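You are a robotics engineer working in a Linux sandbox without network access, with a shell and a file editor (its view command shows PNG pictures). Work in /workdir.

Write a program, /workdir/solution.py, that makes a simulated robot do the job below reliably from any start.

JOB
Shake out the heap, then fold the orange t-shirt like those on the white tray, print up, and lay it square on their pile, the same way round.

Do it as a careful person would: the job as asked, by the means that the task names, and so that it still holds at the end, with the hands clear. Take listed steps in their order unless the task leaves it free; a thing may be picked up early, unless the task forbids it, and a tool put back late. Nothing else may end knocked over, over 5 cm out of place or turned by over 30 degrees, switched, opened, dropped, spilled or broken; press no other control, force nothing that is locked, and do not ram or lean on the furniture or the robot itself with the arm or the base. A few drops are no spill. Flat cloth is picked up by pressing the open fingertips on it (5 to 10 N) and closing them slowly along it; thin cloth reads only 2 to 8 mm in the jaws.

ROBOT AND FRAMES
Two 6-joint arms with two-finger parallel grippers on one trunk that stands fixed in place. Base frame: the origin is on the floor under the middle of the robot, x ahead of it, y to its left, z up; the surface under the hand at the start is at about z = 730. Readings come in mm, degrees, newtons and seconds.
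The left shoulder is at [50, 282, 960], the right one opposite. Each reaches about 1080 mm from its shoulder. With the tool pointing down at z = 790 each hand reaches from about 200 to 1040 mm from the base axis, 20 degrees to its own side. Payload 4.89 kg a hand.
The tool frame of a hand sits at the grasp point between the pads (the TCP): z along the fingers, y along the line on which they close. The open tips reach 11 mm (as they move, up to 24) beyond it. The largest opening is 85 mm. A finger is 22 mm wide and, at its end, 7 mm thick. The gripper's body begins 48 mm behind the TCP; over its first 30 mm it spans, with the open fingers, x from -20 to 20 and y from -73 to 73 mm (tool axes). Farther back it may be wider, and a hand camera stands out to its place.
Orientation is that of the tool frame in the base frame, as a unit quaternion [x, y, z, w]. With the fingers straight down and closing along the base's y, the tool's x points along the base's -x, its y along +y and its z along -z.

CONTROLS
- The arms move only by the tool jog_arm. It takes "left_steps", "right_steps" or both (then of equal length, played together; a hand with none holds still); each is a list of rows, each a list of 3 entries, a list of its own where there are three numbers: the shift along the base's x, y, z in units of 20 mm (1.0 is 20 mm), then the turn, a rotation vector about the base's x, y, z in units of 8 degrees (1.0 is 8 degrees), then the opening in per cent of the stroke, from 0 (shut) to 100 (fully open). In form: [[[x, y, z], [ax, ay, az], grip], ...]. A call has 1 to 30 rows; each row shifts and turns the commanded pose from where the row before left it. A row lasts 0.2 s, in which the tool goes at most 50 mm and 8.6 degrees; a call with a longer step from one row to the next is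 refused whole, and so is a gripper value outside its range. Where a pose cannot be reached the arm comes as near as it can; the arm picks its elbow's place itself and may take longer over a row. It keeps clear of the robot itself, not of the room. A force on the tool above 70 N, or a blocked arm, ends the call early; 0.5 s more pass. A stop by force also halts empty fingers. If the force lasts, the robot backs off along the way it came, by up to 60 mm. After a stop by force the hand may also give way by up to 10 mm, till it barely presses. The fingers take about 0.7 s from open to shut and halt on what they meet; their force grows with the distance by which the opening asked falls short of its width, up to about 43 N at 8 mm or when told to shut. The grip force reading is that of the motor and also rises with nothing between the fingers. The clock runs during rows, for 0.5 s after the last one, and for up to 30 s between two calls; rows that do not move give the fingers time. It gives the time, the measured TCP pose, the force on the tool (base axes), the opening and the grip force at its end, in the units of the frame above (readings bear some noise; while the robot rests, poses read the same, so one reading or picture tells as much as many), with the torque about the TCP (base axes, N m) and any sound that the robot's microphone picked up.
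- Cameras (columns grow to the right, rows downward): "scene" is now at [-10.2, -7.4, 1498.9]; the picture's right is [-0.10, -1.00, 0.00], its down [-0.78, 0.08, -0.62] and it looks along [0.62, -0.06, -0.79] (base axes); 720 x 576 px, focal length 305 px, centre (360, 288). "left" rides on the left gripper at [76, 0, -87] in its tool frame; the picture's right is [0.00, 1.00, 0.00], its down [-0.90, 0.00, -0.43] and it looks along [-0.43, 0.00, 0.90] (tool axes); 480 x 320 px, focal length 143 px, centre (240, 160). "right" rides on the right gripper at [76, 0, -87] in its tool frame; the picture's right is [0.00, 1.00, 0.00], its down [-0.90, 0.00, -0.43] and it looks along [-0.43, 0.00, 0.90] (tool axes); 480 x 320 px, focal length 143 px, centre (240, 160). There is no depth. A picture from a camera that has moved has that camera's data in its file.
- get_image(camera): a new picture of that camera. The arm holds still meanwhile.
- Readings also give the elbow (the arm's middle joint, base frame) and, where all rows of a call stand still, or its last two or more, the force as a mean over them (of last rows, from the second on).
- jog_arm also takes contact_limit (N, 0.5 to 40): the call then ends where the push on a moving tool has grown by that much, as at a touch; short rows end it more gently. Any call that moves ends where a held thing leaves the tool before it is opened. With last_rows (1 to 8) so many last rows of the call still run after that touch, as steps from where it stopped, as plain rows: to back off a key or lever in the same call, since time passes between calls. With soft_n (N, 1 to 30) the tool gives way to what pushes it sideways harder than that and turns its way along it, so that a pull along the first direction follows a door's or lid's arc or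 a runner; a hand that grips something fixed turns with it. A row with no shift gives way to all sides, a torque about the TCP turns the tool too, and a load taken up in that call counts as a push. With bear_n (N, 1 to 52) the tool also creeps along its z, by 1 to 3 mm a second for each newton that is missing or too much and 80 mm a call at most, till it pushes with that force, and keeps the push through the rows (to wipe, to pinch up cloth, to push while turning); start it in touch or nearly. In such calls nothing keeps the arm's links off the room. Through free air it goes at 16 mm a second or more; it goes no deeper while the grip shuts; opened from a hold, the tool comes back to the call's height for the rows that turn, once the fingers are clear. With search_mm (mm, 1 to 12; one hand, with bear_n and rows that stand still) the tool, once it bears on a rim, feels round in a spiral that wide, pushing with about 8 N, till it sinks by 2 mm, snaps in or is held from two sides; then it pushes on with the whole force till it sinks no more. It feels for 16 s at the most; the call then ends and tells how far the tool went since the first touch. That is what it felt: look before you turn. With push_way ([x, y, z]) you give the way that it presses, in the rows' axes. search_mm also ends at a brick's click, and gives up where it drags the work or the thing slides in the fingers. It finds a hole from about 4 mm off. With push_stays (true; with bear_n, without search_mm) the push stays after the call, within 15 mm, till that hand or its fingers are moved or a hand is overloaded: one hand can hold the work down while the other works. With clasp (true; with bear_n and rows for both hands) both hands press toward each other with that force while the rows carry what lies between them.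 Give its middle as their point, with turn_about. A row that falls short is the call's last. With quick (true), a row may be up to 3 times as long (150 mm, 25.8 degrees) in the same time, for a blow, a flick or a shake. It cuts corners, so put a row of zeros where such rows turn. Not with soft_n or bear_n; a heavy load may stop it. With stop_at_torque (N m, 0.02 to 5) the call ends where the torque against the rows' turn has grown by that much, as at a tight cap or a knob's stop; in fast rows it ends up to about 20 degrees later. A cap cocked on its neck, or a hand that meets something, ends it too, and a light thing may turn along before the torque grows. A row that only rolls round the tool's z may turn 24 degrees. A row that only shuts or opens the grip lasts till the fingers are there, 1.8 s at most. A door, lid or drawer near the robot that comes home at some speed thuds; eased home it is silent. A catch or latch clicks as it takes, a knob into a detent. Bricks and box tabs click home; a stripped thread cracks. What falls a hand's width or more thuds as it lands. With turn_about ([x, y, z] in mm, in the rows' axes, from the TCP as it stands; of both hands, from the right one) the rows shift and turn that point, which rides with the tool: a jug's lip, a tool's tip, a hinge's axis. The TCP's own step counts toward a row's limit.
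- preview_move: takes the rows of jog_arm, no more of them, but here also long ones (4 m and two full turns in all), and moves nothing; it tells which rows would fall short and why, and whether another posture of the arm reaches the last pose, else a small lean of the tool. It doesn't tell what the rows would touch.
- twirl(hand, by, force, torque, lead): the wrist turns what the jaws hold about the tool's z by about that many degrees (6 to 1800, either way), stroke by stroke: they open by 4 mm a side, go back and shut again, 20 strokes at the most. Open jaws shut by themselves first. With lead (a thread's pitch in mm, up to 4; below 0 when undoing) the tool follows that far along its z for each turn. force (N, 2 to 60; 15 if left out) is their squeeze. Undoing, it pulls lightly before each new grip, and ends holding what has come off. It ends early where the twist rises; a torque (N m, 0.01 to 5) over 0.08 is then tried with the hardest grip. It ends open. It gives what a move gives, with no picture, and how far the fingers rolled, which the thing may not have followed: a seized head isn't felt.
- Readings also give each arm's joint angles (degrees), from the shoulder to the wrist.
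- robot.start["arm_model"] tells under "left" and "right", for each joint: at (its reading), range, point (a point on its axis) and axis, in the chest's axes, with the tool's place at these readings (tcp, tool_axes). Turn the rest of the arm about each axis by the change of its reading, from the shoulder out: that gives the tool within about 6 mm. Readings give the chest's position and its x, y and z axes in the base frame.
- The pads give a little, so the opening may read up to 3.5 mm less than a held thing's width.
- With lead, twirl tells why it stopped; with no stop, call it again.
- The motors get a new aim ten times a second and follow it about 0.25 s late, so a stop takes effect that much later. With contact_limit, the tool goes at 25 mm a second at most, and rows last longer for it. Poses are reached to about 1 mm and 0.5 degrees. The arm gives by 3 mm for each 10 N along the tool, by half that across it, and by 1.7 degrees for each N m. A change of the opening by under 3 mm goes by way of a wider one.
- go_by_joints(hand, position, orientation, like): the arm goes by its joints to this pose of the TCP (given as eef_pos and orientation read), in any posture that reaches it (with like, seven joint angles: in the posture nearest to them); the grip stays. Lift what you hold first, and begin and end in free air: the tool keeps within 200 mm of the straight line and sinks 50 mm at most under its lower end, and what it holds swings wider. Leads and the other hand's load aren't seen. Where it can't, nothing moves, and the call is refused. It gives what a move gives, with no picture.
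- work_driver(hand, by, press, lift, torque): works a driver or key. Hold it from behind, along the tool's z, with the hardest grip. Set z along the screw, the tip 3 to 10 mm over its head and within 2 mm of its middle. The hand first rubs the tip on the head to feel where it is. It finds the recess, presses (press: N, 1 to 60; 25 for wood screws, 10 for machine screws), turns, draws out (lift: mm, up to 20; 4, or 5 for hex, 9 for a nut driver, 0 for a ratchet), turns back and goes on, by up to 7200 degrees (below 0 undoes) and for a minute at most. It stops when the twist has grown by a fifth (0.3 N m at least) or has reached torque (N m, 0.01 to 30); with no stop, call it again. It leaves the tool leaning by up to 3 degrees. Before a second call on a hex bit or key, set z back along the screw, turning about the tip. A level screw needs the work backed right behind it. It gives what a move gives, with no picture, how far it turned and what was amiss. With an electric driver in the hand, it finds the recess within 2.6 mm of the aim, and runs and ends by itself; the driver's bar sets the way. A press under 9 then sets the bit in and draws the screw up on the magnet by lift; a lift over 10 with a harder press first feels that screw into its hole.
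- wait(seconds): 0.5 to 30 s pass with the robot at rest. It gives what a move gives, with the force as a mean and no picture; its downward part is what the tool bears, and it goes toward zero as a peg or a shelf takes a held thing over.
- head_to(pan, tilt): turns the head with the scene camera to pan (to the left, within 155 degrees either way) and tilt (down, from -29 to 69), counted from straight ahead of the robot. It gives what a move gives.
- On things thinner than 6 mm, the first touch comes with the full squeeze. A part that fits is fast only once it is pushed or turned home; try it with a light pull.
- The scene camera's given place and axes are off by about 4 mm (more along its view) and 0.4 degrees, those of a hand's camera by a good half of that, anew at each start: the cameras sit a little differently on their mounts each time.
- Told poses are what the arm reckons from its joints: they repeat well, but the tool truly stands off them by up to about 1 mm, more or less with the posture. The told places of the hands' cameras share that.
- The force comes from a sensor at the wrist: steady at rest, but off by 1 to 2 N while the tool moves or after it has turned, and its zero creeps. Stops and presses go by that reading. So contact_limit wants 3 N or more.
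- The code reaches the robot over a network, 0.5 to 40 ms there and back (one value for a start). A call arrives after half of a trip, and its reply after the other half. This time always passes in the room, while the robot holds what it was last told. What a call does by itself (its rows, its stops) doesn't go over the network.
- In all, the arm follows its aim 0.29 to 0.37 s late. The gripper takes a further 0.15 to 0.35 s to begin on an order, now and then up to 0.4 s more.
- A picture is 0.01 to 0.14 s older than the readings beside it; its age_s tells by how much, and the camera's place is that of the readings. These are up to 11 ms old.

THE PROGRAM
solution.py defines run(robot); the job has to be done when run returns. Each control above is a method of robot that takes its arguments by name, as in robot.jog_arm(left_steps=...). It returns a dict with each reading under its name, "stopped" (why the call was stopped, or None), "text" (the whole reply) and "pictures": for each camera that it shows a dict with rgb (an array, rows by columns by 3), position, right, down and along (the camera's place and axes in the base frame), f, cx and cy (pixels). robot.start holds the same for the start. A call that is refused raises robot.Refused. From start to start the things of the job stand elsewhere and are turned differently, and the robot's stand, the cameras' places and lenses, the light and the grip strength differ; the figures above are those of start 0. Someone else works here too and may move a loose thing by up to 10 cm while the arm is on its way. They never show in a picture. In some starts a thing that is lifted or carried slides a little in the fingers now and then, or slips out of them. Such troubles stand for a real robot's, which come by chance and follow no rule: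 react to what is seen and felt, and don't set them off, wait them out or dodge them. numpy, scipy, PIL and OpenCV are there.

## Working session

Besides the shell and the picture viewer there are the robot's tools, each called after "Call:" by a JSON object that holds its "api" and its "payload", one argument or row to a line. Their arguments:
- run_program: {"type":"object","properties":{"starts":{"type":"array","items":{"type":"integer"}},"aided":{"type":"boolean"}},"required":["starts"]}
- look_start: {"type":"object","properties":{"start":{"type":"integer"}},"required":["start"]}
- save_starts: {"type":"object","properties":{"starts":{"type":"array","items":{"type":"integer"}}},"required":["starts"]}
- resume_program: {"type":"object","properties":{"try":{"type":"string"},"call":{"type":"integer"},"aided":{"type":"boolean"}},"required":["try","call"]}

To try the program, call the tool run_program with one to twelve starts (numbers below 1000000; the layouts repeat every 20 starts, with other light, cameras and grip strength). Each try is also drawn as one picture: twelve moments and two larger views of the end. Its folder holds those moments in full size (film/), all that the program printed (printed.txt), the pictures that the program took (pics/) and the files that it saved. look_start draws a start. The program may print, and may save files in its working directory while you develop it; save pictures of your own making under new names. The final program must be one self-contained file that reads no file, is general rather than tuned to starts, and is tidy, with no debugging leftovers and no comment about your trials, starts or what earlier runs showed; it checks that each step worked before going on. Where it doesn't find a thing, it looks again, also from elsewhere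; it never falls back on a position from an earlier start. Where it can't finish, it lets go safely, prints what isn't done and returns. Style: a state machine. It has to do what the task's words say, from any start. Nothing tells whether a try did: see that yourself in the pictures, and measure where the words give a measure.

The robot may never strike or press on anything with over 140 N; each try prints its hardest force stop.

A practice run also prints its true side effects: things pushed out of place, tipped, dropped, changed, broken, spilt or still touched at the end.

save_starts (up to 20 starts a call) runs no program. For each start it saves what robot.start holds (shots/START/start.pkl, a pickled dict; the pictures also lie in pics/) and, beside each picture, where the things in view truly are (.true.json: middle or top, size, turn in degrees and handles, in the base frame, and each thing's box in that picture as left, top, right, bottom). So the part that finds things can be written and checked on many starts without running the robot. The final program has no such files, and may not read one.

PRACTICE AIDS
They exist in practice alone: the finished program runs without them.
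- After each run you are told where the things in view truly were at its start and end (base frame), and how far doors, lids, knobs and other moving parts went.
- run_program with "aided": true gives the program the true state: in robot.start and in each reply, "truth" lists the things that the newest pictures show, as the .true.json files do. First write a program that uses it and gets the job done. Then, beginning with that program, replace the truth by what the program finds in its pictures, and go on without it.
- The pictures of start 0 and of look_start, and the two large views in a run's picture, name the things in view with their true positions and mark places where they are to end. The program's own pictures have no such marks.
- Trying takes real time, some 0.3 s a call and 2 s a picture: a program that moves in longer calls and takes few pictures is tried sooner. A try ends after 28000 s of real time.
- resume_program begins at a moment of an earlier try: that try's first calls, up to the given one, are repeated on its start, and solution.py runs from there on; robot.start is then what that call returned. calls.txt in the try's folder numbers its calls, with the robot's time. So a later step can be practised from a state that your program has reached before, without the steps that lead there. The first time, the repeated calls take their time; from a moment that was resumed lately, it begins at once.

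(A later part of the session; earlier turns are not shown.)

```bash
cd /workdir && cat src/c_things.py
```

```text
# ------------------------------------------------------------------- folded things and the table

class Box:
    """The rectangle that a folded patch forms; its frame sits in the middle, v as near `angle` as may be."""

    def __init__(self, patch, angle):
        self.patch = patch
        facing = np.degrees(np.arctan2(patch.normals[:, 1], patch.normals[:, 0]))
        turns = angle + np.arange(-45.0, 45.0, 0.5)
        off = wrap(4 * (facing - turns[:, None])) / 4
        frame = Frame(patch.centre, turns[np.exp(-(off / 7) ** 2).sum(1).argmax()])
        points, normals = frame.local(patch.outline), patch.normals @ frame.axes.T

        def edge(axis, sign, rank):
            facing_it = sign * normals[:, axis] > 0.7
            return sign * np.percentile(sign * points[facing_it, axis], rank)

        low, high = np.array([edge(0, -1, 50), edge(1, -1, 80)]), np.array([edge(0, 1, 50), edge(1, 1, 50)])
        self.frame, self.size = Frame(frame.world((low + high) / 2), frame.angle), high - low
        self.stick_out = float(np.maximum(points - high, low - points).max())
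        self.corners = self.frame.world(self.size / 2 * [[-1, -1], [1, -1], [1, 1], [-1, 1]])
        inside = map_polygon(self.corners)
        self.fill = (inside & patch.mask).sum() / (inside | patch.mask).sum()
        self.logo = None if patch.logo is None else self.frame.local(patch.logo)

    def move(self, shift):
        self.frame, self.corners = Frame(self.frame.origin + shift, self.frame.angle), self.corners + shift

    def is_like(self, pile, size, leeway):
        """Whether this is a square packet of that size, with its print in the middle and as far from the collar."""
        if self.logo is None:
            return False
        from_collar = self.logo[1] + self.size[1] / 2 - pile.logo[1] - pile.size[1] / 2
        errors = [*(self.size - size + (0, 4)) / (17, 21), self.logo[0] / 14, (from_collar + 16) / 22,
                  self.stick_out / 14]
        return max(map(abs, errors)) < leeway and self.fill > 0.88

    def covers(self, pile, size):
        """Whether this, the top of the pile with one more shirt of that size on it, keeps to the pile's edges."""
        outline = pile.frame.local(self.patch.outline)
        aside, along = pile.frame.local(self.patch.logo) - (0, pile.logo[1])
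        return ((abs(outline) < size / 2 + 26).all() and np.ptp(outline[:, 0]) < size[0] + 36
                and self.stick_out < 15 and abs(aside) < 20 and abs(along + 29) < 23)


def printed_box(patch):
    """The box of a shirt folded print up, v running from its collar to the fold; the print is nearer the fold."""
    if patch.logo is None:
        return None
    return Box(patch, heading(patch.logo - Box(patch, 0.0).frame.origin))


def bare_table(view, around):
    """The evenly coloured part of a map that surrounds a patch, with the patch itself."""
    shade = cv2.GaussianBlur(np.log(view.rgb + 10), (0, 0), 1.5)
    slope = np.hypot(*np.gradient(shade, axis=(0, 1))).max(-1) / CELL
    tint = shade[..., 1] - shade[..., 2]
    beside = grown(around.mask, 70) & ~grown(around.mask, 30)
    even = view.seen & (slope < 0.008) & (abs(tint - np.median(tint[beside])) < 0.1) & ~view.orange
    _, labels = cv2.connectedComponents(grown(even, -8).astype(np.uint8))
    votes = np.bincount(labels[beside], minlength=2)
    table = grown(labels == 1 + votes[1:].argmax(), 12) | grown(around.mask, 30)
    return grown(grown(table, 30), -30)
```

```bash
cd /workdir && cat src/d_arms.py src/e_plan.py
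```

```text
# ------------------------------------------------------------------------------------ the arms
# A stance holds a row for each hand: where its fingertips are, its turn about the upright,
# how far the fingers lean toward +x and +y, and its opening in per cent.

XY, Z, YAW, LEAN, GRIP = slice(0, 2), 2, 3, slice(4, 6), 6
FINGERTIP = 23.0
STROKE = 85.0
CAMERA_OUT, CAMERA_BACK = 76.0, 110.0
SHOULDERS = np.array([[60.0, 420.0, 960.0], [60.0, -420.0, 960.0]])
FINGERS_DOWN = Rotation.from_quat([0, 1, 0, 0])
ROW_STEP, ROW_TURN, MOST_ROWS = 48.0, 8.3, 30


class Setback(Exception):
    """A step did not go as planned."""


def stance(points, z, grip, line=None, lean=(0.0, 0.0), splay=0.0):
    """Both hands over two points, cameras outward, closing across the line from the right hand to the left.

    Splay leans the wrists apart along that line.
    """
    points = np.asarray(points, float)
    line = wrap(heading(points[0] - points[1]) if line is None else line, 90)
    both = np.zeros((2, 7))
    both[:, XY], both[:, Z], both[:, GRIP] = points, z, grip
    both[:, LEAN] = lean + np.outer([-splay, splay], unit(line))
    both[:, YAW] = line - 180, line
    return both


def shifted(both, by=(0.0, 0.0), up=0.0, grip=None):
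    both = both.copy()
    both[:, XY] += by
    both[:, Z] += up
    if grip is not None:
        both[:, GRIP] = grip
    return both


def opening(width):
    return np.asarray(width) / STROKE * 100


def ends(centre, line, span):
    """Points for the left and the right hand, so far apart on a line through the centre."""
    return np.asarray(centre, float) + np.outer([0.5, -0.5], unit(line)) * span


def tool_turns(poses):
    lean = np.c_[poses[:, LEAN][:, ::-1] * [1, -1], np.zeros(len(poses))]
    yaw = np.outer(poses[:, YAW], [0, 0, 1])
    return Rotation.from_rotvec(lean, degrees=True) * Rotation.from_rotvec(yaw, degrees=True) * FINGERS_DOWN


def overreach(poses, shoulder):
    """By how many mm the wrist would lie too far out (or, below 0, too near), and the way outward."""
    pointing = tool_turns(poses).apply([0, 0, 1])
    wrist = poses[:, :3] - 265 * pointing - shoulder
    outward = wrist[:, :2] / length(wrist[:, :2])[:, None]
    lean = np.arctan2((pointing[:, :2] * outward).sum(1), -pointing[:, 2])
    out = np.sqrt(np.maximum(length(wrist[:, :2]) ** 2 - 134 ** 2, 0))
    distance = np.hypot(out - 100 * np.cos(lean), wrist[:, 2] - 100 * np.sin(lean))
    return distance - np.clip(distance, 153, 795), outward


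def within_reach(poses, shoulder):
    """The poses, turned back where the wrist would meet its stop and leaning where the arm would not reach."""
    poses, side = poses.copy(), np.sign(shoulder[1])
    out = poses[:, XY] - shoulder[:2]
    swing = -np.degrees(side * np.arctan2(out[:, 1], out[:, 0]) + np.arcsin(np.minimum(134 / length(out), 1)))
    poses[:, YAW] = side * (np.clip(swing + side * poses[:, YAW], -166, 166) - swing)
    for _ in range(20):
        excess, outward = overreach(poses, shoulder)
        poses[:, LEAN] += outward * np.clip(excess / 5, -4, 4)[:, None]
    return poses


def between(first, last, count=60):
    """Stances from one to another; the line between the hands turns and stretches evenly."""
    share = np.linspace(0, 1, count)
    path = first + (last - first) * share[:, None, None]
    lines = [both[0, XY] - both[1, XY] for both in (first, last)]
    angle = np.radians(np.interp(share, [0, 1], [wrap(heading(line), 90) for line in lines]))
    half = np.c_[np.cos(angle), np.sin(angle)] * np.interp(share, [0, 1], length(lines))[:, None] / 2
    path[:, :, XY] = path[:, :, XY].mean(1, keepdims=True) + np.stack([half, -half], 1)
    return path


PARKED = stance([[520, 430], [520, -330]], 1110, 100)


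class Arms:
    """Moves both hands through stances and takes pictures."""

    def __init__(self, robot):
        self.robot, self.reading = robot, robot.start
        self.grips = self.measured_grips()

    def read(self, name):
        return np.array([self.reading[f"{hand}_{name}"] for hand in HANDS], float)

    def measured_grips(self):
        return np.where(self.read("opening") > 15, opening(self.read("opening")), 0).clip(0, 100)

    def now(self):
        turns = Rotation.from_quat(self.read("orientation"))
        pointing = turns.apply([0, 0, 1])
        both = np.zeros((2, 7))
        both[:, :3], both[:, GRIP] = self.read("eef_pos") + FINGERTIP * pointing, self.grips
        sideways = np.maximum(length(pointing[:, :2]), 1e-9)
        both[:, LEAN] = pointing[:, :2] * (np.degrees(np.arctan2(sideways, -pointing[:, 2])) / sideways)[:, None]
        joints = self.read("joint angles")
        yaw = (tool_turns(both).inv() * turns).as_rotvec(degrees=True)[:, 2]
        both[:, YAW] = wrap(-yaw, (joints[:, -1] - joints[:, 0]) * [1, -1])
        return both

    def holding(self):
        return (self.grips == 0) & (self.read("opening") > 1.0)

    def rows(self, stops, step, turn):
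        """The rows of jog_arm for each hand that lead through the stops."""
        rows, here = ([], []), self.now()
        for stop in stops:
            path = between(here, stop)
            tracks = [within_reach(path[:, k], SHOULDERS[k]) for k in (0, 1)]
            if not rows[0]:
                tracks = [track + np.outer(np.linspace(1, 0, len(track)), here[k] - track[0])
                          for k, track in enumerate(tracks)]
            effort = np.max([np.maximum(length(shift) / step, length(spin) / turn)
                             for shift, spin in map(self.steps, tracks)], 0)
            done = np.r_[0, np.cumsum(effort + 1e-6)]
            marks = np.linspace(0, done[-1], math.ceil(done[-1]) + 1)
            for hand_rows, track, grip in zip(rows, tracks, stop[:, GRIP].round(1).tolist()):
                poses = np.stack([np.interp(marks, done, column) for column in track.T], 1)
                for shift, spin in zip(*self.steps(poses)):
                    hand_rows.append([(shift / 20).round(4).tolist(), (spin / 8).round(4).tolist(), grip])
            here = stop
        return rows

    @staticmethod
    def steps(poses):
        turns = tool_turns(poses)
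        centres = poses[:, :3] - FINGERTIP * turns.apply([0, 0, 1])
        return np.diff(centres, axis=0), (turns[1:] * turns[:-1].inv()).as_rotvec(degrees=True)

    def move(self, *stops, step=ROW_STEP, **options):
        """Goes through the stances, so many mm a row at most, and checks that the last one was reached."""
        quick = options.get("quick")
        left, right = self.rows(stops, step, ROW_TURN * (3 if quick else 1))
        for first in range(0, len(left), MOST_ROWS):
            part = left[first:first + MOST_ROWS], right[first:first + MOST_ROWS]
            self.reading = self.robot.jog_arm(left_steps=part[0], right_steps=part[1], **options)
            if self.reading["stopped"]:
                self.grips = self.measured_grips()
                raise Setback(f"a move was stopped: {self.reading['stopped']}")
            self.grips = np.array([hand_rows[-1][2] for hand_rows in part])
        if not quick and length(self.now()[:, :3] - stops[-1][:, :3]).max() > 15:
            raise Setback("an arm fell short")

    def can_reach(self, *stops):
        left, right = self.rows(stops, ROW_STEP, ROW_TURN)
        preview = self.robot.preview_move(left_steps=left[:MOST_ROWS], right_steps=right[:MOST_ROWS])
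        return "short" not in preview["text"]

    def picture(self, camera):
        picture = dict(self.robot.get_image(camera=camera)["pictures"][camera])
        for name in ("position", "right", "down", "along"):
            picture[name] = np.asarray(picture[name], float)
        if camera in HANDS:
            row, column = np.indices(picture["rgb"].shape[:2])
            below, aside = row - picture["cy"], abs(column - picture["cx"])
            picture["clear"] = ((below < 16) | (below < 62) & (aside > 105)).astype(np.uint8)
        return picture

    def look_down(self, point, z, height, yaw=0.0):
        """A picture from so high straight above a point, by the hand on that side; the other is parked."""
        both, k = PARKED.copy(), int(point[1] < -60)
        both[k, XY] = point + (CAMERA_OUT - 0.06 * height) * unit(yaw)
        both[k, Z], both[k, YAW] = z + height - CAMERA_BACK, yaw
        self.move(both)
        return self.picture(HANDS[k])


# ------------------------------------------------------------------------------ handling cloth

PRESS = 7.0
SPLAY = 12.0
HIGH_Z = 1275.0
SHAKE = [(40, -85), (0, 0), (40, -85), (0, 0), (0, 0)]


class Hands(Arms):
    """What the two hands do to cloth together."""

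    def press(self, down):
        """Sets the fingertips on the cloth with a light force."""
        self.move(shifted(down, up=90), shifted(down, up=24))
        zero, sink = self.read("wrist_force")[:, 2], 24.0
        for _ in range(8):
            self.move(shifted(self.now(), up=-sink), step=13.0)
            missing = PRESS - (self.read("wrist_force")[:, 2] - zero)
            if (abs(missing) < 2.5).all():
                return self.now()
            sink = np.clip(missing / 1.8, -4, 4)
        raise Setback("the fingertips do not bear on the cloth")

    def stroke(self, points, goals, line, splay=0.0):
        """Draws the cloth along the table under the shut fingertips, and slackens it so that it stays behind."""
        end = shifted(self.press(stance(points, TABLE_Z + 2, 0, line, splay=splay)), goals - points)
        together = np.outer([-1, 1], unit(line))
        self.move(end, end, shifted(end, 6 * together, 6), shifted(end, 30 * together, 130), step=22.0)

    def pinch(self, down, slide=(0.0, 0.0)):
        """Presses the open fingertips on the cloth and closes them; sliding keeps one finger in place."""
        down = self.press(down)
        closing = [shifted(down, np.multiply(slide, share), share, down[:, GRIP] * (1 - share))
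                   for share in (0.2, 0.4, 0.6, 0.8, 1, 1)]
        self.move(*closing, shifted(closing[-1], up=10))
        self.check_hold()

    def check_hold(self):
        if not self.holding().all():
            raise Setback("the cloth is not in both hands")

    def shake(self, centre, span, most, tilt):
        """Lifts the cloth high, parts the hands till it is taut and shakes it; gives their distance.

        The left hand is higher than the right by the tilt of the line between them.
        """
        def aloft(distance):
            level, rise = distance * unit(tilt)
            return stance(ends(centre, 90, level), HIGH_Z + np.array([rise, -rise]) / 2, 0)

        span, pull = np.clip(span - 15, 170, most), 0.0
        self.move(shifted(self.now(), up=200), aloft(span))
        self.check_hold()
        zero = self.read("wrist_force")[:, 1]
        while span < most and pull < 1.3:
            span = min(span + (22 if pull < 0.6 else 12), most)
            self.move(aloft(span))
            self.check_hold()
            pull = np.mean((zero - self.read("wrist_force")[:, 1]) * [1, -1])
        span -= 6 * max(pull - 1.2, 0)
        self.move(aloft(span), *[shifted(aloft(span), (ahead, 0), up) for ahead, up in SHAKE], step=145.0, quick=True)
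        self.check_hold()
        return span

    def lay_down(self, points, way, hang, drag=0.0, lean=0.0):
        """Lowers the hanging cloth while drawing it along the table, so that it lies out behind the hands."""
        lead = (points - points.mean(0)) @ way

        def at(back, up, slant):
            return stance(points - np.outer(back + lead, way), TABLE_Z + up + lead, 0, lean=-slant * way)

        over = at(hang + drag + 25, HIGH_Z - TABLE_Z, lean)
        self.move(over, over, over, at(hang + drag + 25, hang + 25, lean))
        self.move(at(hang + drag - 140, hang - 110, lean), at(lead.max(), 14 + lead.max(), 0),
                  stance(points, TABLE_Z + 14, 0))
        self.let_go(way, 40)

    def let_go(self, way, width):
        """Opens the fingers so wide and draws them off the cloth's edge."""
        opened = shifted(self.now(), grip=opening(width))
        clear = shifted(opened, 25 * way, 4)
        self.move(opened, clear, shifted(clear, 10 * way, 50), shifted(clear, 10 * way, 130))


# ------------------------------------------------------------------------- where to take hold

HEAP_AREA = 45000
HOVER_Z = 850.0


class Hold:
    """Two places on the cloth's edge, for the left and the right hand, each with its way into the cloth."""

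    def __init__(self, kind, left, right):
        self.kind = kind
        self.corners, self.inward = np.array([left[0], right[0]]), np.array([left[1], right[1]])
        self.points = self.corners + 25 * self.inward
        self.span = length(self.corners[0] - self.corners[1])

    def approach(self):
        """The stances that lead to where the hands' cameras look at the two places."""
        over = stance(self.points, HOVER_Z + 50 * (self.kind == "rim"), 100)
        return shifted(over, up=110), over

    def suits_arms(self):
        down = stance(self.points, TABLE_Z, 0)
        upright = all(abs(overreach(down[k:k + 1], SHOULDERS[k])[0][0]) < 12 for k in (0, 1))
        return upright and -25 < down[1, YAW] < 215

    def is_like(self, other):
        return length(self.corners - other.corners).max() < 30


def side_hold(fit, side, kind="side"):
    return Hold(kind, fit.corner("sleeve", side), fit.corner("hem", side))


def hem_hold(fit, side=1):
    return Hold("hem", fit.corner("hem", side), fit.corner("hem", -side))


def shirt_holds(fit, last):
    """The holds on a shirt whose shape can be made out, the most useful first.

    A hold by its wearer's left side turns it print down and frees the right side; by that it is laid out.
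    """
    right = 1 if fit.patch.logo is None else -1
    holds = [side_hold(fit, right, "right side"), side_hold(fit, -right, "left side")]
    leeway = 1.0 if last == ["right side"] else 1.6
    rough = any(fit.gap(part, right) > leeway * FLAT_GAPS[part] for part in ("sleeve", "flank", "corner"))
    if right < 0 or rough and last != ["left side"]:
        holds.reverse()
    holds = [hold for hold in holds if abs(fit.frame.local(hold.corners[0])[0]) > SHIRT_HALF_WIDTH]
    hems = [hold for hold in (hem_hold(fit, 1), hem_hold(fit, -1)) if hold.span > 2 * SHIRT_HALF_WIDTH - 60]
    return holds + sorted(hems, key=lambda hold: -hold.corners[0, 1])


def corner_holds(patch, just_lifted):
    """Pairs of pointed places, those first that are most likely neighbouring corners of the shirt.

    A notch between them is an armpit, and the sleeve, which is nearer to it, goes to the left hand.
    When a heap was just lifted and laid out, what hung lowest lies farthest off, and that is a corner.
    """
    depth, options = depth_within(patch.mask), []
    for tips in itertools.combinations(sorted(tips_of(patch), key=lambda tip: -tip[0][1]), 2):
        hold = Hold("corners", *tips)
        aside = Frame(hold.corners[0], heading(np.subtract(*hold.corners))).local(patch.outline)[:, 0]
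        notch = -map_value(depth, np.linspace(*hold.corners, 21))
        score = np.clip(notch.max() / 6 - 1, 0, 3.5) - min(aside.max(), -aside.min()) / 25
        score -= abs(hold.span - 280) / 120 + sum(max(tip[2] - 100, 0) / 40 for tip in tips)
        if just_lifted:
            far = (hold.corners[:, 0] - patch.outline[:, 0].min()) / np.ptp(patch.outline[:, 0])
            score += 3 * far.max() + 0.5 * far.min()
        if hold.span > 180:
            options.append((score, hold))
            if notch.max() > 10 and notch.argmax() > 10:
                options.append((score + 0.1, Hold("corners", *tips[::-1])))
    return [hold for _, hold in sorted(options, key=lambda option: -option[0])]


def rim_holds(patch):
    """Pairs of opposite places on the rim of a heap, the widest first."""
    holds = []
    for line in range(30, 151, 10):
        aside, out = Frame(patch.centre, line).local(patch.outline).T
        holds.append(Hold("rim", *[(patch.outline[np.argmax(sign * out - 0.006 * aside ** 2)], -sign * unit(line))
                                   for sign in (1, -1)]))
    return sorted(holds, key=lambda hold: -hold.span)


def holds_for(fit, earlier):
    """The holds that would help to spread the shirt, the most useful first, given the kinds taken earlier."""
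    holds = shirt_holds(fit, earlier[-1:]) if fit.overlap > 0.68 else []
    holds.sort(key=lambda hold: earlier[-2:] == [hold.kind] * 2)
    if fit.patch.area > HEAP_AREA:
        holds += corner_holds(fit.patch, earlier[-1:] == ["rim"])
    return holds + rim_holds(fit.patch)


def corner_in(cloth, near, inward, radius=65.0):
    """The outermost cloth near an expected corner, or None if the map shows no corner there."""
    points = MAP_XY[grown(grown(cloth, -2), 2) & (length(MAP_XY - near) < radius)]
    if len(points) < 60:
        return None
    aside, out = Frame(near, heading(-inward)).local(points).T
    corner = points[np.argsort(0.005 * aside ** 2 - out)[:4]].mean(0) - inward * CELL
    return corner if length(corner - near) < radius - 10 else None


# ------------------------------------------------------------------------------- the workplace

LAY_ANGLE = -70.0
BEYOND_HEM = np.array([[u, SHIRT_LENGTH + 90.0] for u in (-100, 0, 100)])


def best_place(room, shape, wanted):
    """The point near the wanted one about which a shape has the most room."""
    places = np.add(wanted, np.mgrid[-160:161:10, -160:161:10].reshape(2, -1).T)
    margin = np.minimum(map_value(room, places[:, None] + shape).min(1), 40)
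    return places[np.argmax(margin - 0.15 * length(places - wanted))]


def meeting_point(cameras, points):
    """Where the sight lines from the cameras through the points come nearest to each other."""
    ways = np.subtract(points, cameras)
    across = [np.eye(3) - np.outer(way, way) / (way @ way) for way in ways]
    return np.linalg.solve(sum(across), sum(a @ camera for a, camera in zip(across, cameras)))


def printed_patch(picture, z, near):
    """The patch with a print on it that lies nearest to a place, or None."""
    patches = [patch for patch in View(picture, z).patches(length(MAP_XY - near) < 300) if patch.logo is not None]
    return min(patches, key=lambda patch: length(patch.centre - near), default=None)


class Workplace:
    """What the cameras tell about the pile, the shirt and the free table."""

    def __init__(self, arms):
        self.arms = arms
        self.pile = self.pile_z = self.pile_seen = None
        self.room = self.layout = self.stage = None

    def measure_pile(self, near):
        """The box and the height of the pile's top, from its print seen from two places; None without a print."""
        z, cameras, logos = self.pile_z or TABLE_Z + 60, [], []
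        for aside, height in ((-200, 300), (0, 330)):
            picture = self.arms.look_down(near + (0, aside), z, height)
            patch = printed_patch(picture, z, near)
            if patch is None:
                return None
            near = patch.middle
            cameras.append(picture["position"])
            logos.append([*patch.logo, z])
        z = meeting_point(cameras, logos)[2]
        patch = printed_patch(picture, z - 8, near)
        return patch and (printed_box(patch), z)

    def follow_pile(self, picture):
        """Measures the pile and shares out the free table, at first and whenever the pile has been moved."""
        view = View(picture)
        patches = view.patches(MAP_XY[..., 0] < 1000, 15000)
        piles = [patch for patch in patches
                 if patch.area > HEAP_AREA and patch.logo is not None and printed_box(patch).fill > 0.85]
        if self.pile:
            piles = [patch for patch in piles if 15 < length(patch.centre - self.pile_seen.centre) < 160
                     and abs(patch.area / self.pile_seen.area - 1) < 0.15]
        if not piles or len(patches) < 2:
            return
        seen = max(piles, key=lambda patch: printed_box(patch).fill)
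        measured = self.measure_pile(0.92 * seen.centre)
        if measured is None:
            return
        (self.pile, self.pile_z), self.pile_seen = measured, seen
        table = bare_table(view, next(patch for patch in patches if patch is not seen))
        self.room = depth_within(table & ~grown(map_polygon(self.pile.corners), 25))
        shape = Frame((0, 0), LAY_ANGLE).world(np.vstack([SHAPE_POINTS, BEYOND_HEM]))
        self.layout = Frame(best_place(self.room, shape, (513, 440)), LAY_ANGLE)
        self.stage = best_place(self.room, [[-190, -290], [-190, 290], [250, 0]], (520, 150))

    def has_room(self, points, margin=0.0):
        return (map_value(self.room, points) > margin).all()

    def is_laid_out(self, frame):
        """Whether a flat shirt lies where both arms can fold it."""
        aside, along = self.layout.local(frame.origin)
        return (abs(wrap(frame.angle - LAY_ANGLE)) < 15 and abs(aside) < 70 and -100 < along < 150
                and self.has_room(frame.world(BEYOND_HEM), -15))

    def table_in(self, picture, z):
        """The part of a picture's map that shows the table and is clear of the pile."""
        camera, corners = picture["position"], self.pile.corners
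        top = camera[:2] + (corners - camera[:2]) * (camera[2] - z) / max(camera[2] - self.pile_z, 40)
        pile = map_polygon(cv2.convexHull(np.vstack([corners, top]).astype(np.float32))[:, 0])
        return (self.room > -25) & ~grown(pile, 24)

    def shirt_in(self, picture, z=TABLE_Z + 4):
        """The largest patch on the table apart from the pile, or None."""
        return next(iter(View(picture, z).patches(self.table_in(picture, z), 9000)), None)

    def shirt_from_above(self, point, z, height, yaw=0.0):
        return self.shirt_in(self.arms.look_down(point, z, height, yaw), z)

    def find_corners(self, hold):
        """Hovers over the hold and finds its corners anew with the hands' cameras."""
        self.arms.move(*hold.approach())
        z, pictures = TABLE_Z + 8, [self.arms.picture(hand) for hand in HANDS]
        corners = [corner_in(View(picture, z).orange & self.table_in(picture, z), corner, inward)
                   for picture, corner, inward in zip(pictures, hold.corners, hold.inward)]
        if any(corner is None for corner in corners):
            raise Setback("the cloth is not where it was seen")
        return np.array(corners)

    def pile_shift(self):
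        """How far both hands' cameras see the pile's print moved since it was measured."""
        logo = self.pile.frame.world(self.pile.logo)
        patches = [printed_patch(self.arms.picture(hand), self.pile_z, logo) for hand in HANDS]
        shifts = [patch.logo - logo for patch in patches if patch]
        agreed = len(shifts) == 2 and length(shifts[0] - shifts[1]) < 20 < length(sum(shifts))
        return sum(shifts) / 2 if agreed else np.zeros(2)
```

```bash
cd /workdir && head -c 29000 src/f_job.py
```

```text
# ------------------------------------------------------------------------------------- the job

GLANCES = [(25, 50), (-25, 50), (0, 38), (0, 52)]
SOFT_EDGE = np.array([3.0, 19.0])
FOLD_LEAN = 40.0
TILT = 11.0
COLLAR_TO_LOGO = 146.0
MOST_SECONDS, MOST_SETBACKS = 1500, 20


class Job:
    """The state machine: each state is a method that returns the next state."""

    def __init__(self, robot):
        self.robot, self.hands = robot, Hands(robot)
        self.place = Workplace(self.hands)
        self.step = self.inspect
        self.seen = self.shirt = self.hold = self.collar = None
        self.spreads, self.failed_holds, self.strokes, self.sides = [], [], [], []
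        self.rejections = self.mishaps = 0
        self.tilt = TILT
        self.done = False

    @property
    def size(self):
        """The width and length to fold to."""
        return self.place.pile.size + SOFT_EDGE

    @property
    def leeway(self):
        """The checks grow milder each time they have turned the work down."""
        return min(1 + 0.1 * self.rejections, 1.6)

    @property
    def seconds_left(self):
        return MOST_SECONDS - self.hands.reading["clock"] + self.robot.start["clock"]

    def reject(self, collar, angle, z):
        """Turns down a fold whose collar lies there, at that height."""
        self.rejections += 1
        self.collar = Frame(collar, angle), z
        return self.unfold

    def lay_on_stage(self, span, askew=0.0):
        ahead, aside = self.place.stage
        centre = max(ahead - 150, 375), aside + 3 * askew
        self.hands.lay_down(ends(centre, 90 - askew, span), unit(180 - askew), 440)

    def folded_box(self, z, turn):
        angle = self.shirt.frame.angle
        patch = self.place.shirt_from_above(self.seen.middle, z, 370, wrap(angle + 90))
        if patch is None:
            raise Setback("the shirt is not where it was seen")
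        return Box(patch, angle + turn)

    def survey(self):
        """Finds the pile and the shirt from the head, looking round if need be."""
        place = self.place
        self.hands.move(PARKED)
        for pan, tilt in GLANCES:
            picture = self.hands.picture("scene")
            place.follow_pile(picture)
            self.seen = place.pile and place.shirt_in(picture)
            if self.seen:
                return self.step if self.mishaps < 3 else self.inspect
            self.robot.head_to(pan=pan, tilt=tilt)
        if place.pile is None:
            raise Setback("the pile or the heap is not in sight")
        return self.check

    def inspect(self):
        """Decides by the shirt's outline whether it can be folded, or must be smoothed or spread again."""
        place, heaped = self.place, self.seen.area < HEAP_AREA
        z, height = (TABLE_Z + 15, 420) if heaped else (TABLE_Z + 4, 620)
        patch = place.shirt_from_above(self.seen.middle, z, height)
        if patch is None:
            return self.check
        fit = self.shirt = ShirtFit(patch)
        if fit.patch.logo is None and fit.overlap > 0.78 and place.is_laid_out(fit.frame) and self.mishaps < 3:
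            if self.strokes[-1:] == ["hem"] and fit.lies_flat(self.leeway):
                self.sides = [1, -1]
                return self.fold_side
            if fit.gap("sleeve") < 45 * self.leeway:
                if not self.strokes:
                    return self.smooth_shoulders
                if self.strokes.count("hem") < 2 and fit.gap("corner") < (35 if "hem" in self.strokes else 60):
                    return self.smooth_hem
            self.rejections += 1
            self.tilt = np.clip(self.tilt + (2 if fit.gap("corner", -1) > fit.gap("collar") else -2), 8, 18)
        for self.hold in holds_for(fit, self.spreads):
            if (self.hold.suits_arms() and place.has_room(self.hold.points, 15)
                    and not any(map(self.hold.is_like, self.failed_holds))
                    and self.hands.can_reach(*self.hold.approach(), stance(self.hold.points, TABLE_Z + 10, 50))):
                return self.shake_out
        self.failed_holds = []
        return self.check

    def shake_out(self):
        """Lifts the shirt by two places on its edge, draws it taut, shakes it and lays it out."""
        hold, hands, place = self.hold, self.hands, self.place
        heaped, last = hold.kind == "rim", hold.kind == "right side"
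        self.failed_holds.append(hold)
        self.step, self.strokes = self.inspect, []
        points = place.find_corners(hold) + hold.inward * [[18 if last else 25], [25]]
        line = Frame(points.mean(0), heading(points[0] - points[1]))
        span, width = max(length(points[0] - points[1]), 150), 38 if last else 42
        into = np.sign(hold.inward.sum(0) @ line.across) * line.across * (not heaped)
        hands.pinch(stance(ends(line.origin, line.angle, span), TABLE_Z + (4 if heaped else 0.5), opening(width)),
                    into * width / 2)
        span = hands.shake(place.stage - (20, 0), span, *((342, self.tilt) if last else (540, 0)))
        if last:
            sleeve, hem = place.layout.world(np.array([HALF_SHAPE["sleeve"], HALF_SHAPE["hem"]]) - [(37, 0), (37, 18)])
            edge = heading(sleeve - hem)
            hands.lay_down(ends((sleeve + hem) / 2, edge, span), unit(edge - 90 + self.tilt), 460, drag=20, lean=30)
        else:
            self.lay_on_stage(span, 15 * heaped)
        self.spreads.append(hold.kind)
        self.failed_holds, self.mishaps = [], 0
        return self.survey

    def smooth_shoulders(self):
        """Draws the shoulders along the table, which pulls a tuck out of the hem."""
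        frame = self.shirt.frame
        self.strokes.append("shoulders")
        for v in range(15, 75, 10):
            goals = frame.world([[130, v], [-130, v]])
            if self.place.has_room(goals, 40):
                break
        self.hands.stroke(frame.world([[125, 85], [-125, 85]]), goals, frame.angle + 90, SPLAY)
        return self.survey

    def smooth_hem(self):
        """Draws the hem along the table, which pulls pleats out of the body and a tuck out of the collar."""
        fit, place = self.shirt, self.place
        frame, sides = fit.frame, np.array([[1, 1], [-1, 1]])
        self.strokes.append("hem")
        points = place.find_corners(hem_hold(fit)) - (sides * (22, 20)) @ frame.axes
        missing = max(fit.gaps[PARTS["collar"]].max() - 8, 0)
        wanted = max(12 + 1.5 * missing, -place.layout.local(frame.origin)[1])
        for beyond in np.arange(min(wanted, 85), -20, -5):
            goals = frame.world(sides * (SHIRT_HALF_WIDTH - 20, SHIRT_LENGTH - 20 + beyond))
            if place.has_room(goals, 20) and place.has_room(frame.world(BEYOND_HEM + (0, beyond / 2))):
                break
        self.hands.stroke(points, goals, frame.angle + 90)
        return self.survey

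    def fold_side(self):
        """Turns one side with its sleeve over onto the back."""
        side, frame, hands = self.sides.pop(0), self.shirt.frame, self.hands
        hold, out, line = side_hold(self.shirt, side), side * frame.across, frame.angle + 180
        corners = self.place.find_corners(hold)
        if length(corners - hold.corners).min() > 18:
            raise Setback("the shirt has moved")
        u, v = frame.local(corners).T
        depth = np.array([40.0, 32.0])
        u = np.maximum(side * u, SHIRT_HALF_WIDTH - 8) - depth
        anchors, half_open = frame.world(np.c_[side * u, v - (0, 18)]), np.outer(depth / 2 + 1, out)
        hands.pinch(stance(anchors + half_open, TABLE_Z + 0.5, opening(depth + 2), line), -half_open)
        flap = u - self.size[0] / 2 + (0.5, -1)
        over = flap + (10, 12)

        def at(inward, height, lean):
            return stance(anchors - np.outer(inward, out), TABLE_Z + height, 0, line, lean * out)

        hands.move(at(over, 0.9 * over + 8, FOLD_LEAN / 2), at(2 * over - 9, 28, FOLD_LEAN),
                   at(2 * flap - 9, np.array([24, 19]), FOLD_LEAN), step=30.0)
        hands.check_hold()
        hands.let_go(-out, 22)
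        if self.sides:
            return self.fold_side
        self.step = self.fold_half
        return self.survey

    def fold_half(self):
        """Carries the shoulders of the strip over to its hem, so that the print comes up."""
        hands, strip = self.hands, self.folded_box(TABLE_Z + 10, 0)
        (wide, long), way = strip.size, strip.frame.along
        if abs(wide - self.size[0]) > 17 * self.leeway or long < SHIRT_LENGTH - 35 * self.leeway or strip.fill < 0.88:
            return self.reject(strip.corners[:2].mean(0), strip.frame.angle, TABLE_Z + 3)
        depth, width = 50.0, 44.0
        anchors = strip.frame.world([[side * (wide / 2 - 26), depth - long / 2] for side in (1, -1)])
        hands.pinch(stance(anchors - width / 2 * way, TABLE_Z + 3, opening(width), splay=SPLAY), width / 2 * way)
        flap = max(self.size[1] + 17, long / 2 + 12) - depth

        def at(onward, height, lean):
            return stance(anchors + onward * way, TABLE_Z + height, 0, lean=-lean * way, splay=SPLAY)

        hands.move(at(flap, 0.95 * flap + 8, FOLD_LEAN / 2), at(2 * flap - 5, 55, FOLD_LEAN),
                   at(2 * flap + 8, 28, FOLD_LEAN), step=30.0)
        hands.check_hold()
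        hands.let_go(way, 30)
        self.step = self.stack
        return self.survey

    def stack(self):
        """Lifts the folded shirt by its fold and lays it on the pile, collar first."""
        hands, place = self.hands, self.place
        packet = self.folded_box(TABLE_Z + 18, 180)
        if not packet.is_like(place.pile, self.size, self.leeway):
            return self.reject(packet.corners[:2].mean(0), packet.frame.angle, TABLE_Z + 3)
        (wide, long), way = packet.size, -packet.frame.along
        depth, width = 36.0, 44.0
        grips = np.array([[side * (wide / 2 - 28), long / 2 - depth] for side in (-1, 1)])
        anchors, hang = packet.frame.world(grips), long - depth + 15
        hands.pinch(stance(anchors - width / 2 * way, TABLE_Z + 4, opening(width), splay=SPLAY), width / 2 * way)
        onward = place.pile.frame.along
        end = stance(place.pile.frame.world(grips + (0, 12)), place.pile_z + 28, 0, lean=28 * onward, splay=SPLAY)
        start = stance(end[:, XY] - (hang + 35) * onward, place.pile_z + hang + 20, 0, splay=SPLAY)
        raised, over = stance(anchors + 0.9 * hang * way, TABLE_Z + hang + 20, 0, splay=SPLAY), shifted(start, up=40)
        hands.move(raised, shifted(raised, up=over[0, Z] - raised[0, Z]), over, over, over, step=35.0)
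        hands.check_hold()
        shift = place.pile_shift()
        place.pile.move(shift)
        hands.move(shifted(over, shift), shifted(start, shift), shifted(end, shift), step=25.0)
        opened, slack = shifted(hands.now(), up=3, grip=40), np.outer([4, -4], place.pile.frame.across)
        hands.move(opened, opened, shifted(opened, slack - 15 * onward, 45), shifted(opened, -70 * onward, 150))
        return self.check

    def check(self):
        """Looks at the pile: the shirt lies square on it, lies on it badly, or is not there."""
        place, pile = self.place, self.place.pile
        top, z = place.measure_pile(pile.frame.origin) or (None, None)
        if top and z < place.pile_z + 8 and abs(top.size - pile.size).max() < 10:
            raise Setback("the shirt is neither within reach nor on the pile")
        just_laid = bool(top) and self.step == self.stack
        self.done = just_laid and 8 < z - place.pile_z < 45 and top.covers(pile, self.size)
        if self.done or self.seconds_left < 500:
            return self.finish
        collar = pile.frame.local(top.patch.logo)[1] - COLLAR_TO_LOGO if just_laid else -32
        collar = pile.frame.world((0, np.clip(collar, -pile.size[1] / 2 - 3, 0)))
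        return self.reject(collar, pile.frame.angle, place.pile_z + 10)

    def unfold(self):
        """Lifts a badly folded or badly laid shirt by its shoulders and shakes it out, to start afresh."""
        (collar, z), hands = self.collar, self.hands
        self.step, self.strokes = self.inspect, []
        points = sorted(collar.world([[-85, 32], [85, 32]]), key=lambda point: -point[1])
        hands.pinch(stance(points, z, opening(40), splay=SPLAY))
        hands.move(shifted(hands.now(), up=150))
        self.lay_on_stage(hands.shake(self.place.stage - (20, 0), 170, 170, 0))
        self.spreads.append("rim")
        return self.survey

    def recover(self):
        """Lays down what the hands have lifted, or opens them where they are, and draws them clear."""
        hands, now = self.hands, self.hands.now()
        self.mishaps += 1
        if hands.holding().any() and now[:, Z].max() > TABLE_Z + 55:
            self.step, self.strokes = self.inspect, []
            hands.move(shifted(now, up=max(HIGH_Z - 100 - now[:, Z].max(), 0)))
            self.lay_on_stage(max(length(np.subtract(*now[:, XY])), 200))
            return self.survey
        return self.release

    def release(self):
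        now = self.hands.now()
        opened = shifted(now, up=5, grip=np.maximum(now[:, GRIP], 50))
        self.hands.move(opened, shifted(opened, up=max(HOVER_Z + 90 - now[:, Z].min(), 30)))
        return self.survey

    def finish(self):
        self.hands.move(PARKED)

    def report(self):
        if self.done:
            return "Done: the shirt is folded and lies square on the pile."
        if self.step == self.stack:
            return "Not done: the shirt is folded but does not lie square on the pile."
        return "Not done: the shirt is not folded and not laid on the pile."


def run(robot):
    job = Job(robot)
    state, setbacks = job.survey, 0
    while state and setbacks < MOST_SETBACKS + 4:
        if state == job.survey and (setbacks >= MOST_SETBACKS or job.seconds_left < 0):
            state = job.finish
        try:
            state = state()
        except (Setback, robot.Refused) as setback:
            print(f"{state.__name__}: {setback}")
            state, setbacks = job.release if state == job.recover else job.recover, setbacks + 1
    print(job.report())
```

```bash
cd /workdir && ls runs/022_start65 runs/022_start65/film | head -60; sed -n 15,30p runs/022_start65/calls.txt | cut -c1-400; grep -n -i "stop" runs/022_start65/log.txt | cut -c1-700 | head
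```

```text
runs/022_start65:
calls.txt
d01_inspect.png
d02_recover_scene.png
d03_inspect.png
d04_inspect.png
d05_inspect.png
d06_inspect.png
d07_inspect.png
d08_folded.png
d09_folded.png
d10_final.png
d11_inspect.png
d12_inspect.png
d13_inspect.png
d14_inspect.png
d15_inspect.png
d16_inspect.png
d17_folded.png
d18_folded.png
d19_final.png
d20_profile_left.png
film
film.png
log.txt
pics
printed.txt
solution.py

runs/022_start65/film:
00_0s.png
01_37s.png
02_51s.png
03_88s.png
04_126s.png
05_161s.png
06_199s.png
07_267s.png
08_343s.png
09_429s.png
10_465s.png
11_529s.png
15 17.4 s jog_arm
16 25.8 s jog_arm
17 29.5 s jog_arm
18 30.4 s jog_arm
19 31.3 s jog_arm
20 32.2 s jog_arm
21 33.0 s jog_arm
22 35.1 s jog_arm
23 37.2 s jog_arm
24 37.2 s get_image
25 38.1 s jog_arm
26 40.5 s jog_arm
27 44.4 s jog_arm
28 48.0 s jog_arm
29 50.7 s jog_arm
30 50.7 s get_image
31:08:23:12 t=37.2 #23   jog 12 {} stopped in row 8 (right hand): the force on the tool passed its limit at 70 N (the readings are from after the stop); the commanded pose is now the measured one ([754.8, 223.3, 1296.8], 6.4, [0.1, 0.6, 1.6]) ([704.8, -33.9, 1296.5], 3.3, [-0.8, -1.1, -0.4]) TEXT clock: 37.2 | left_eef_pos: [754.8, 223.3, 1296.8] | left_orientation: [0.769, 0.634, 0.047, 0.069] | left_wrist_force: [0.1, 0.6, 1.6] | left_wrist_torque: [-0.14, 0.1, -0.05] | left_opening: 6.4 | left_gripper_force: 12.2 | left_joint angles: [4.5, 33.8, 0.0, 24.5, 67.7, 88.0, -96.4] | left_elbow: [295.0, 394.8, 1312.9] | right_eef_pos: [704.8, -33.9, 1296.5] | right_orientation: [-0.631, 0.766, -
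32:08:23:12 t=37.2 #23 PRINT shake_out: a move was stopped: stopped in row 8 (right hand): the force on the tool passed its limit at 70 N (the readings are from after the stop); the commanded pose is now the measured one
```

```bash
cd /workdir && head -40 runs/022_start65/log.txt | cut -c1-330; cat runs/022_start65/printed.txt | head
```

```text
08:14:41 t=0.0 #0 VARIANT 65 pile
08:14:41 t=0.0 #0 STATE survey
08:14:43 t=3.0 #1   jog 11 {}  ([520.0, 429.6, 1133.2], 85.1, [0.1, 0.2, 1.9]) ([519.9, -330.3, 1133.0], 85.1, [-0.2, -1.9, -0.3]) 
08:14:44 t=3.0 #2   pic scene {'own_corners': [[493.0, 25.0, 732.0], [569.0, 43.0, 731.0], [591.0, -78.0, 731.0], [513.0, 93.0, 733.0]], 'neck': [665.0, -33.0, 731.0], 'lies_open': 0.17, 'top_z': 858.0, 'centre': [574.0, 20.0, 765.0], 'corners': [[465.0, 88.0, 734.0], [546.0, -80.0, 736.0], [671.0, -46.0, 740.0], [612.0, 105.0, 
08:14:47 t=6.0 #3   jog 11 {}  ([519.8, 430.2, 1133.6], 85.1, [0.0, 0.5, 2.0]) ([432.6, -544.2, 1003.5], 85.1, [0.9, 0.0, 1.0]) 
08:14:47 t=6.0 #4   pic right {'own_corners': [[493.0, 25.0, 732.0], [569.0, 43.0, 731.0], [591.0, -78.0, 731.0], [513.0, 93.0, 733.0]], 'neck': [665.0, -33.0, 731.0], 'lies_open': 0.17, 'top_z': 858.0, 'centre': [574.0, 20.0, 765.0], 'corners': [[465.0, 88.0, 734.0], [546.0, -80.0, 736.0], [671.0, -46.0, 740.0], [612.0, 105.0, 
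08:14:48 t=7.5 #5   jog 4 {}  ([520.6, 429.6, 1133.4], 85.1, [0.1, 1.2, 1.7]) ([427.9, -364.7, 1032.9], 85.1, [0.1, 0.1, 0.0]) 
08:14:49 t=7.5 #6   pic right {'own_corners': [[493.0, 25.0, 732.0], [569.0, 43.0, 731.0], [591.0, -78.0, 731.0], [513.0, 93.0, 733.0]], 'neck': [665.0, -33.0, 731.0], 'lies_open': 0.17, 'top_z': 858.0, 'centre': [574.0, 20.0, 765.0], 'corners': [[465.0, 88.0, 734.0], [546.0, -80.0, 736.0], [671.0, -46.0, 740.0], [612.0, 105.0, 
08:14:49 t=7.5 #6 PILE ([374.7, -361.2], np.float64(169.9), [205.6, 223.7], np.float64(792.2), 'out 7', [-8.8, 56.2])
08:14:49 t=7.5 #6 STATE inspect
08:14:52 t=10.7 #7   jog 11 {}  ([656.2, 16.5, 1077.3], 85.1, [-0.3, 0.2, 0.1]) ([521.0, -330.3, 1132.7], 85.1, [-1.3, -1.9, -0.6]) 
08:14:53 t=10.7 #8   pic left {'own_corners': [[493.0, 25.0, 732.0], [569.0, 43.0, 731.0], [591.0, -78.0, 731.0], [513.0, 93.0, 733.0]], 'neck': [665.0, -33.0, 731.0], 'lies_open': 0.17, 'top_z': 858.0, 'centre': [574.0, 20.0, 765.0], 'corners': [[465.0, 88.0, 734.0], [546.0, -80.0, 736.0], [671.0, -46.0, 740.0], [612.0, 105.0, 
08:14:53 t=10.7 #9   preview every row is in reach
08:14:53 t=10.7 #9 INSPECT 65/0 ov 0.15 A 26 logo 0 t11 co[167,94] sl[278,9] fl[307,192] cr[345,255] h[309,259] shake_out rim [765.1, 51.0] 232.1
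08:14:53 t=10.7 #9 STATE shake_out
08:14:56 t=13.8 #10   jog 11 {}  ([492.1, 74.1, 924.1], 85.1, [0.6, 0.0, 1.1]) ([646.4, -29.3, 923.3], 85.1, [-1.2, -2.3, -1.1]) 
08:14:57 t=13.8 #11   pic left {'own_corners': [[493.0, 25.0, 732.0], [569.0, 43.0, 731.0], [591.0, -78.0, 731.0], [513.0, 93.0, 733.0]], 'neck': [665.0, -33.0, 731.0], 'lies_open': 0.17, 'top_z': 858.0, 'centre': [574.0, 20.0, 765.0], 'corners': [[465.0, 88.0, 734.0], [546.0, -80.0, 736.0], [671.0, -46.0, 740.0], [612.0, 105.0,
08:14:57 t=13.8 #12   pic right {'own_corners': [[493.0, 25.0, 732.0], [569.0, 43.0, 731.0], [591.0, -78.0, 731.0], [513.0, 93.0, 733.0]], 'neck': [665.0, -33.0, 731.0], 'lies_open': 0.17, 'top_z': 858.0, 'centre': [574.0, 20.0, 765.0], 'corners': [[465.0, 88.0, 734.0], [546.0, -80.0, 736.0], [671.0, -46.0, 740.0], [612.0, 105.0
08:14:57 t=13.8 #12 CORNERS [[473.3, 90.1], [666.0, -45.3]] [[-7.4, -1.8], [6.0, -3.0]]
08:15:03 t=15.4 #13   jog 4 {}  ([485.4, 71.8, 780.8], 42.0, [0.3, 0.6, 1.2]) ([653.2, -32.4, 780.1], 42.5, [-0.7, -2.3, 0.1]) 
08:15:14 t=16.5 #14   jog 2 {}  ([485.6, 72.1, 758.2], 42.0, [-0.6, 1.4, 7.4]) ([653.5, -32.2, 757.7], 42.5, [-0.9, -2.0, 2.1]) 
08:15:27 t=17.4 #15   jog 1 {}  ([485.6, 72.1, 758.3], 42.0, [-0.8, 1.1, 6.9]) ([653.4, -31.7, 756.5], 42.5, [-1.2, -2.6, 5.7]) 
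08:18:37 t=25.8 #16   jog 7 {}  ([485.5, 72.3, 767.0], 6.4, [-0.1, 0.3, 0.5]) ([653.4, -32.5, 764.7], 5.9, [-1.1, -2.5, 0.1]) 
08:19:58 t=29.5 #17   jog 14 {}  ([500.1, 241.6, 1298.5], 6.4, [-0.2, 0.6, 1.4]) ([499.4, 58.7, 1297.9], 3.3, [-0.5, -1.8, 0.1]) 
08:20:12 t=30.4 #18   jog 1 {}  ([499.7, 251.7, 1296.9], 6.4, [0.3, 0.5, 1.6]) ([500.0, 48.0, 1298.0], 3.3, [-0.3, -1.7, -0.7]) 
08:20:27 t=31.3 #19   jog 1 {}  ([500.3, 263.4, 1298.6], 6.4, [0.1, 0.2, 1.5]) ([500.4, 35.7, 1297.8], 3.3, [-0.8, -1.4, -0.5]) 
08:20:44 t=32.2 #20   jog 1 {}  ([499.7, 274.5, 1298.2], 6.4, [0.1, -0.3, 1.4]) ([500.2, 26.8, 1298.2], 3.3, [-0.1, -1.1, -0.9]) 
08:21:00 t=33.0 #21   jog 1 {}  ([500.7, 279.8, 1297.5], 6.4, [0.3, -0.7, 1.6]) ([499.5, 19.8, 1297.6], 3.3, [-0.8, 0.3, -0.5]) 
08:21:39 t=35.1 #22   jog 6 {'quick': True}  ([499.8, 278.8, 1297.9], 6.4, [0.5, 0.2, 1.3]) ([501.1, 21.0, 1298.2], 3.3, [-0.5, -1.0, -0.5]) 
08:21:39 t=35.1 #22 STRETCH 258
08:23:12 t=37.2 #23   jog 12 {} stopped in row 8 (right hand): the force on the tool passed its limit at 70 N (the readings are from after the stop); the commanded pose is now the measured one ([754.8, 223.3, 1296.8], 6.4, [0.1, 0.6, 1.6]) ([704.8, -33.9, 1296.5], 3.3, [-0.8, -1.1, -0.4]) TEXT clock: 37.2 | left_eef_pos: [754.8,
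08:23:12 t=37.2 #23 PRINT shake_out: a move was stopped: stopped in row 8 (right hand): the force on the tool passed its limit at 70 N (the readings are from after the stop); the commanded pose is now the measured one
08:23:12 t=37.2 #23 STATE recover
08:23:16 t=37.2 #24   pic scene {'own_corners': [[686.0, 234.0, 1049.0], [642.0, 11.0, 992.0], [657.0, -44.0, 1195.0], [754.0, 214.0, 1225.0]], 'neck': [708.0, -40.0, 1269.0], 'lies_open': 0.19, 'top_z': 1295.0, 'centre': [707.0, 98.0, 1198.0], 'corners': [[643.0, -40.0, 1196.0], [709.0, -51.0, 1264.0], [764.0, 244.0, 1270.0], [
08:23:39 t=38.1 #25   jog 1 {}  ([754.4, 223.1, 1296.7], 6.4, [0.1, 0.2, 1.7]) ([704.6, -34.1, 1296.7], 3.3, [-1.4, -1.4, 0.3]) 
08:24:39 t=40.5 #26   jog 8 {}  ([835.8, 279.6, 1219.0], 5.9, [0.3, 0.7, 1.3]) ([829.6, 16.0, 1216.7], 2.9, [-0.6, -0.9, 0.3]) 
08:25:45 t=44.4 #27   jog 16 {}  ([375.5, 278.8, 767.3], 5.9, [0.5, -0.6, 3.6]) ([375.7, 21.2, 767.9], 2.9, [1.4, -0.9, 5.0]) 
08:26:41 t=48.0 #28   jog 6 {}  ([339.8, 278.9, 899.9], 40.0, [-0.5, 0.6, 1.4]) ([340.5, 20.6, 900.2], 39.6, [-0.8, -2.5, -0.7]) 
08:26:41 t=48.0 #28 STATE survey
08:26:45 t=50.7 #29   jog 10 {}  ([520.6, 430.5, 1133.7], 85.1, [-0.5, 0.9, 1.7]) ([520.1, -330.3, 1132.7], 85.1, [-1.0, -1.5, -0.2]) 
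shake_out: a move was stopped: stopped in row 8 (right hand): the force on the tool passed its limit at 70 N (the readings are from after the stop); the commanded pose is now the measured one
Done: the shirt is folded and lies square on the pile.
```

```bash
cd /workdir && sed -n 31p runs/022_start65/log.txt | cut -c300-1800; grep -n "#24" runs/022_start65/log.txt | cut -c1-1500
```

```text
k: 37.2 | left_eef_pos: [754.8, 223.3, 1296.8] | left_orientation: [0.769, 0.634, 0.047, 0.069] | left_wrist_force: [0.1, 0.6, 1.6] | left_wrist_torque: [-0.14, 0.1, -0.05] | left_opening: 6.4 | left_gripper_force: 12.2 | left_joint angles: [4.5, 33.8, 0.0, 24.5, 67.7, 88.0, -96.4] | left_elbow: [295.0, 394.8, 1312.9] | right_eef_pos: [704.8, -33.9, 1296.5] | right_orientation: [-0.631, 0.766, -0.015, 0.124] | right_wrist_force: [-0.8, -1.1, -0.4] | right_wrist_torque: [0.17, -0.07, 0.1] | right_opening: 3.3 | right_gripper_force: 43.0 | right_joint angles: [19.6, 35.0, 0.0, 24.6, 73.5, 86.8, -59.0] | right_elbow: [286.9, -331.9, 1307.9] | left joints allow a turn about the tool's z of: [70.0, -270.0] | right joints allow a turn about the tool's z of: [230.0, -110.0] | chest position: [-0.0, 0.0, 960.1] | chest axes: [[1.0, -0.0001, -0.0001], [0.0001, 1.0, 0.0], [0.0001, 0.0, 1.0]] | head pan, tilt: [2.9, 51.5] | stops so far: 1, the hardest at 70 N | stopped in row 8 (right hand): the force on the tool passed its limit at 70 N (the readings are from after the stop); the commanded pose is now the measured one
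34:08:23:16 t=37.2 #24   pic scene {'own_corners': [[686.0, 234.0, 1049.0], [642.0, 11.0, 992.0], [657.0, -44.0, 1195.0], [754.0, 214.0, 1225.0]], 'neck': [708.0, -40.0, 1269.0], 'lies_open': 0.19, 'top_z': 1295.0, 'centre': [707.0, 98.0, 1198.0], 'corners': [[643.0, -40.0, 1196.0], [709.0, -51.0, 1264.0], [764.0, 244.0, 1270.0], [694.0, 242.0, 1046.0]]}
323:09:21:07 t=448.0 #240   jog 6 {}  ([494.4, 282.5, 905.4], 22.4, [0.6, 0.9, 1.0]) ([723.3, 27.6, 901.2], 22.4, [-2.0, -1.2, -0.1]) 
324:09:21:07 t=448.0 #240 STATE fold_side
325:09:21:12 t=450.5 #241   jog 9 {}  ([320.6, 220.2, 872.8], 84.7, [-0.3, 0.1, 1.4]) ([551.1, -42.4, 872.9], 85.1, [-1.7, -2.3, -0.1]) 
326:09:21:12 t=450.5 #242   pic left {'own_corners': [[765.0, 40.0, 756.0], [550.0, -67.0, 732.0], [299.0, 217.0, 745.0], [513.0, 293.0, 753.0]], 'neck': [496.0, 414.0, 732.0], 'lies_open': 0.75, 'top_z': 759.0, 'centre': [559.0, 208.0, 735.0], 'corners': [[298.0, 216.0, 736.0], [541.0, -72.0, 735.0], [791.0, 43.0, 738.0], [574.0, 444.0, 742.0]]}
327:09:21:13 t=450.5 #243   pic right {'own_corners': [[765.0, 40.0, 756.0], [550.0, -67.0, 732.0], [299.0, 217.0, 745.0], [513.0, 293.0, 753.0]], 'neck': [496.0, 414.0, 732.0], 'lies_open': 0.75, 'top_z': 759.0, 'centre': [559.0, 208.0, 735.0], 'corners': [[298.0, 216.0, 736.0], [541.0, -72.0, 735.0], [791.0, 43.0, 738.0], [574.0, 444.0, 742.0]]}
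328:09:21:13 t=450.5 #243 CORNERS [[298.3, 209.6], [543.0, -66.3]] [[-1.0, -0.5], [0.9, -5.6]]
329:09:21:16 t=452.8 #244   jog 4 {}  ([314.2, 218.5, 777.4], 42.5, [-0.5, 0.6, 1.7]) ([549.6, -49.4, 777.7], 34.1, [-1.5, -2.1, 0.4]) 
330:09:21:27 t=453.8 #245   jog 2 {}  ([314.6, 218.4, 754.4], 42.9, [-1.0, 1.5, 7.2]) ([550.2, -49.0, 755.5], 34.1, [-2.6, -1.7, 4.0]) 
331:09:21:42 t=454.7 #246   jog 1 {}  ([314.4, 218.4, 754.3], 42.9, [-0.6, 1.1, 7.1]) ([551.3, -48.4, 754.8], 34.3, [-1.7, -1.8, 7.6]) 
332:09:22:11 t=456.9 #247   jog 7 {}  ([332.6, 227.4, 762.7], 3.5, [0.1, 1.0, 0.7]) ([564.5, -41.6, 762.4], 4.0, [-2.0, -1.4, -0.2]) 
333:09:22:49 t=460.1 #248   jog 13 {}  ([555.1, 337.0, 772.7], 3.5, [-0.2, 0.0, 1.0]) ([626.1, -11.2, 766.7], 4.0, [-0.8, -2.1, -0.1]) 
334:09:23:16 t=462.6 #249   jog 6 {}  ([586.7, 352.6, 906.2], 21.6, [-0.7, 0.2, 0.1]) ([655.7, 3.6, 901.9], 22.0, [-1.2, -2.4, -1.1]) 
335:09:23:16 t=462.6 #249 STATE survey
```

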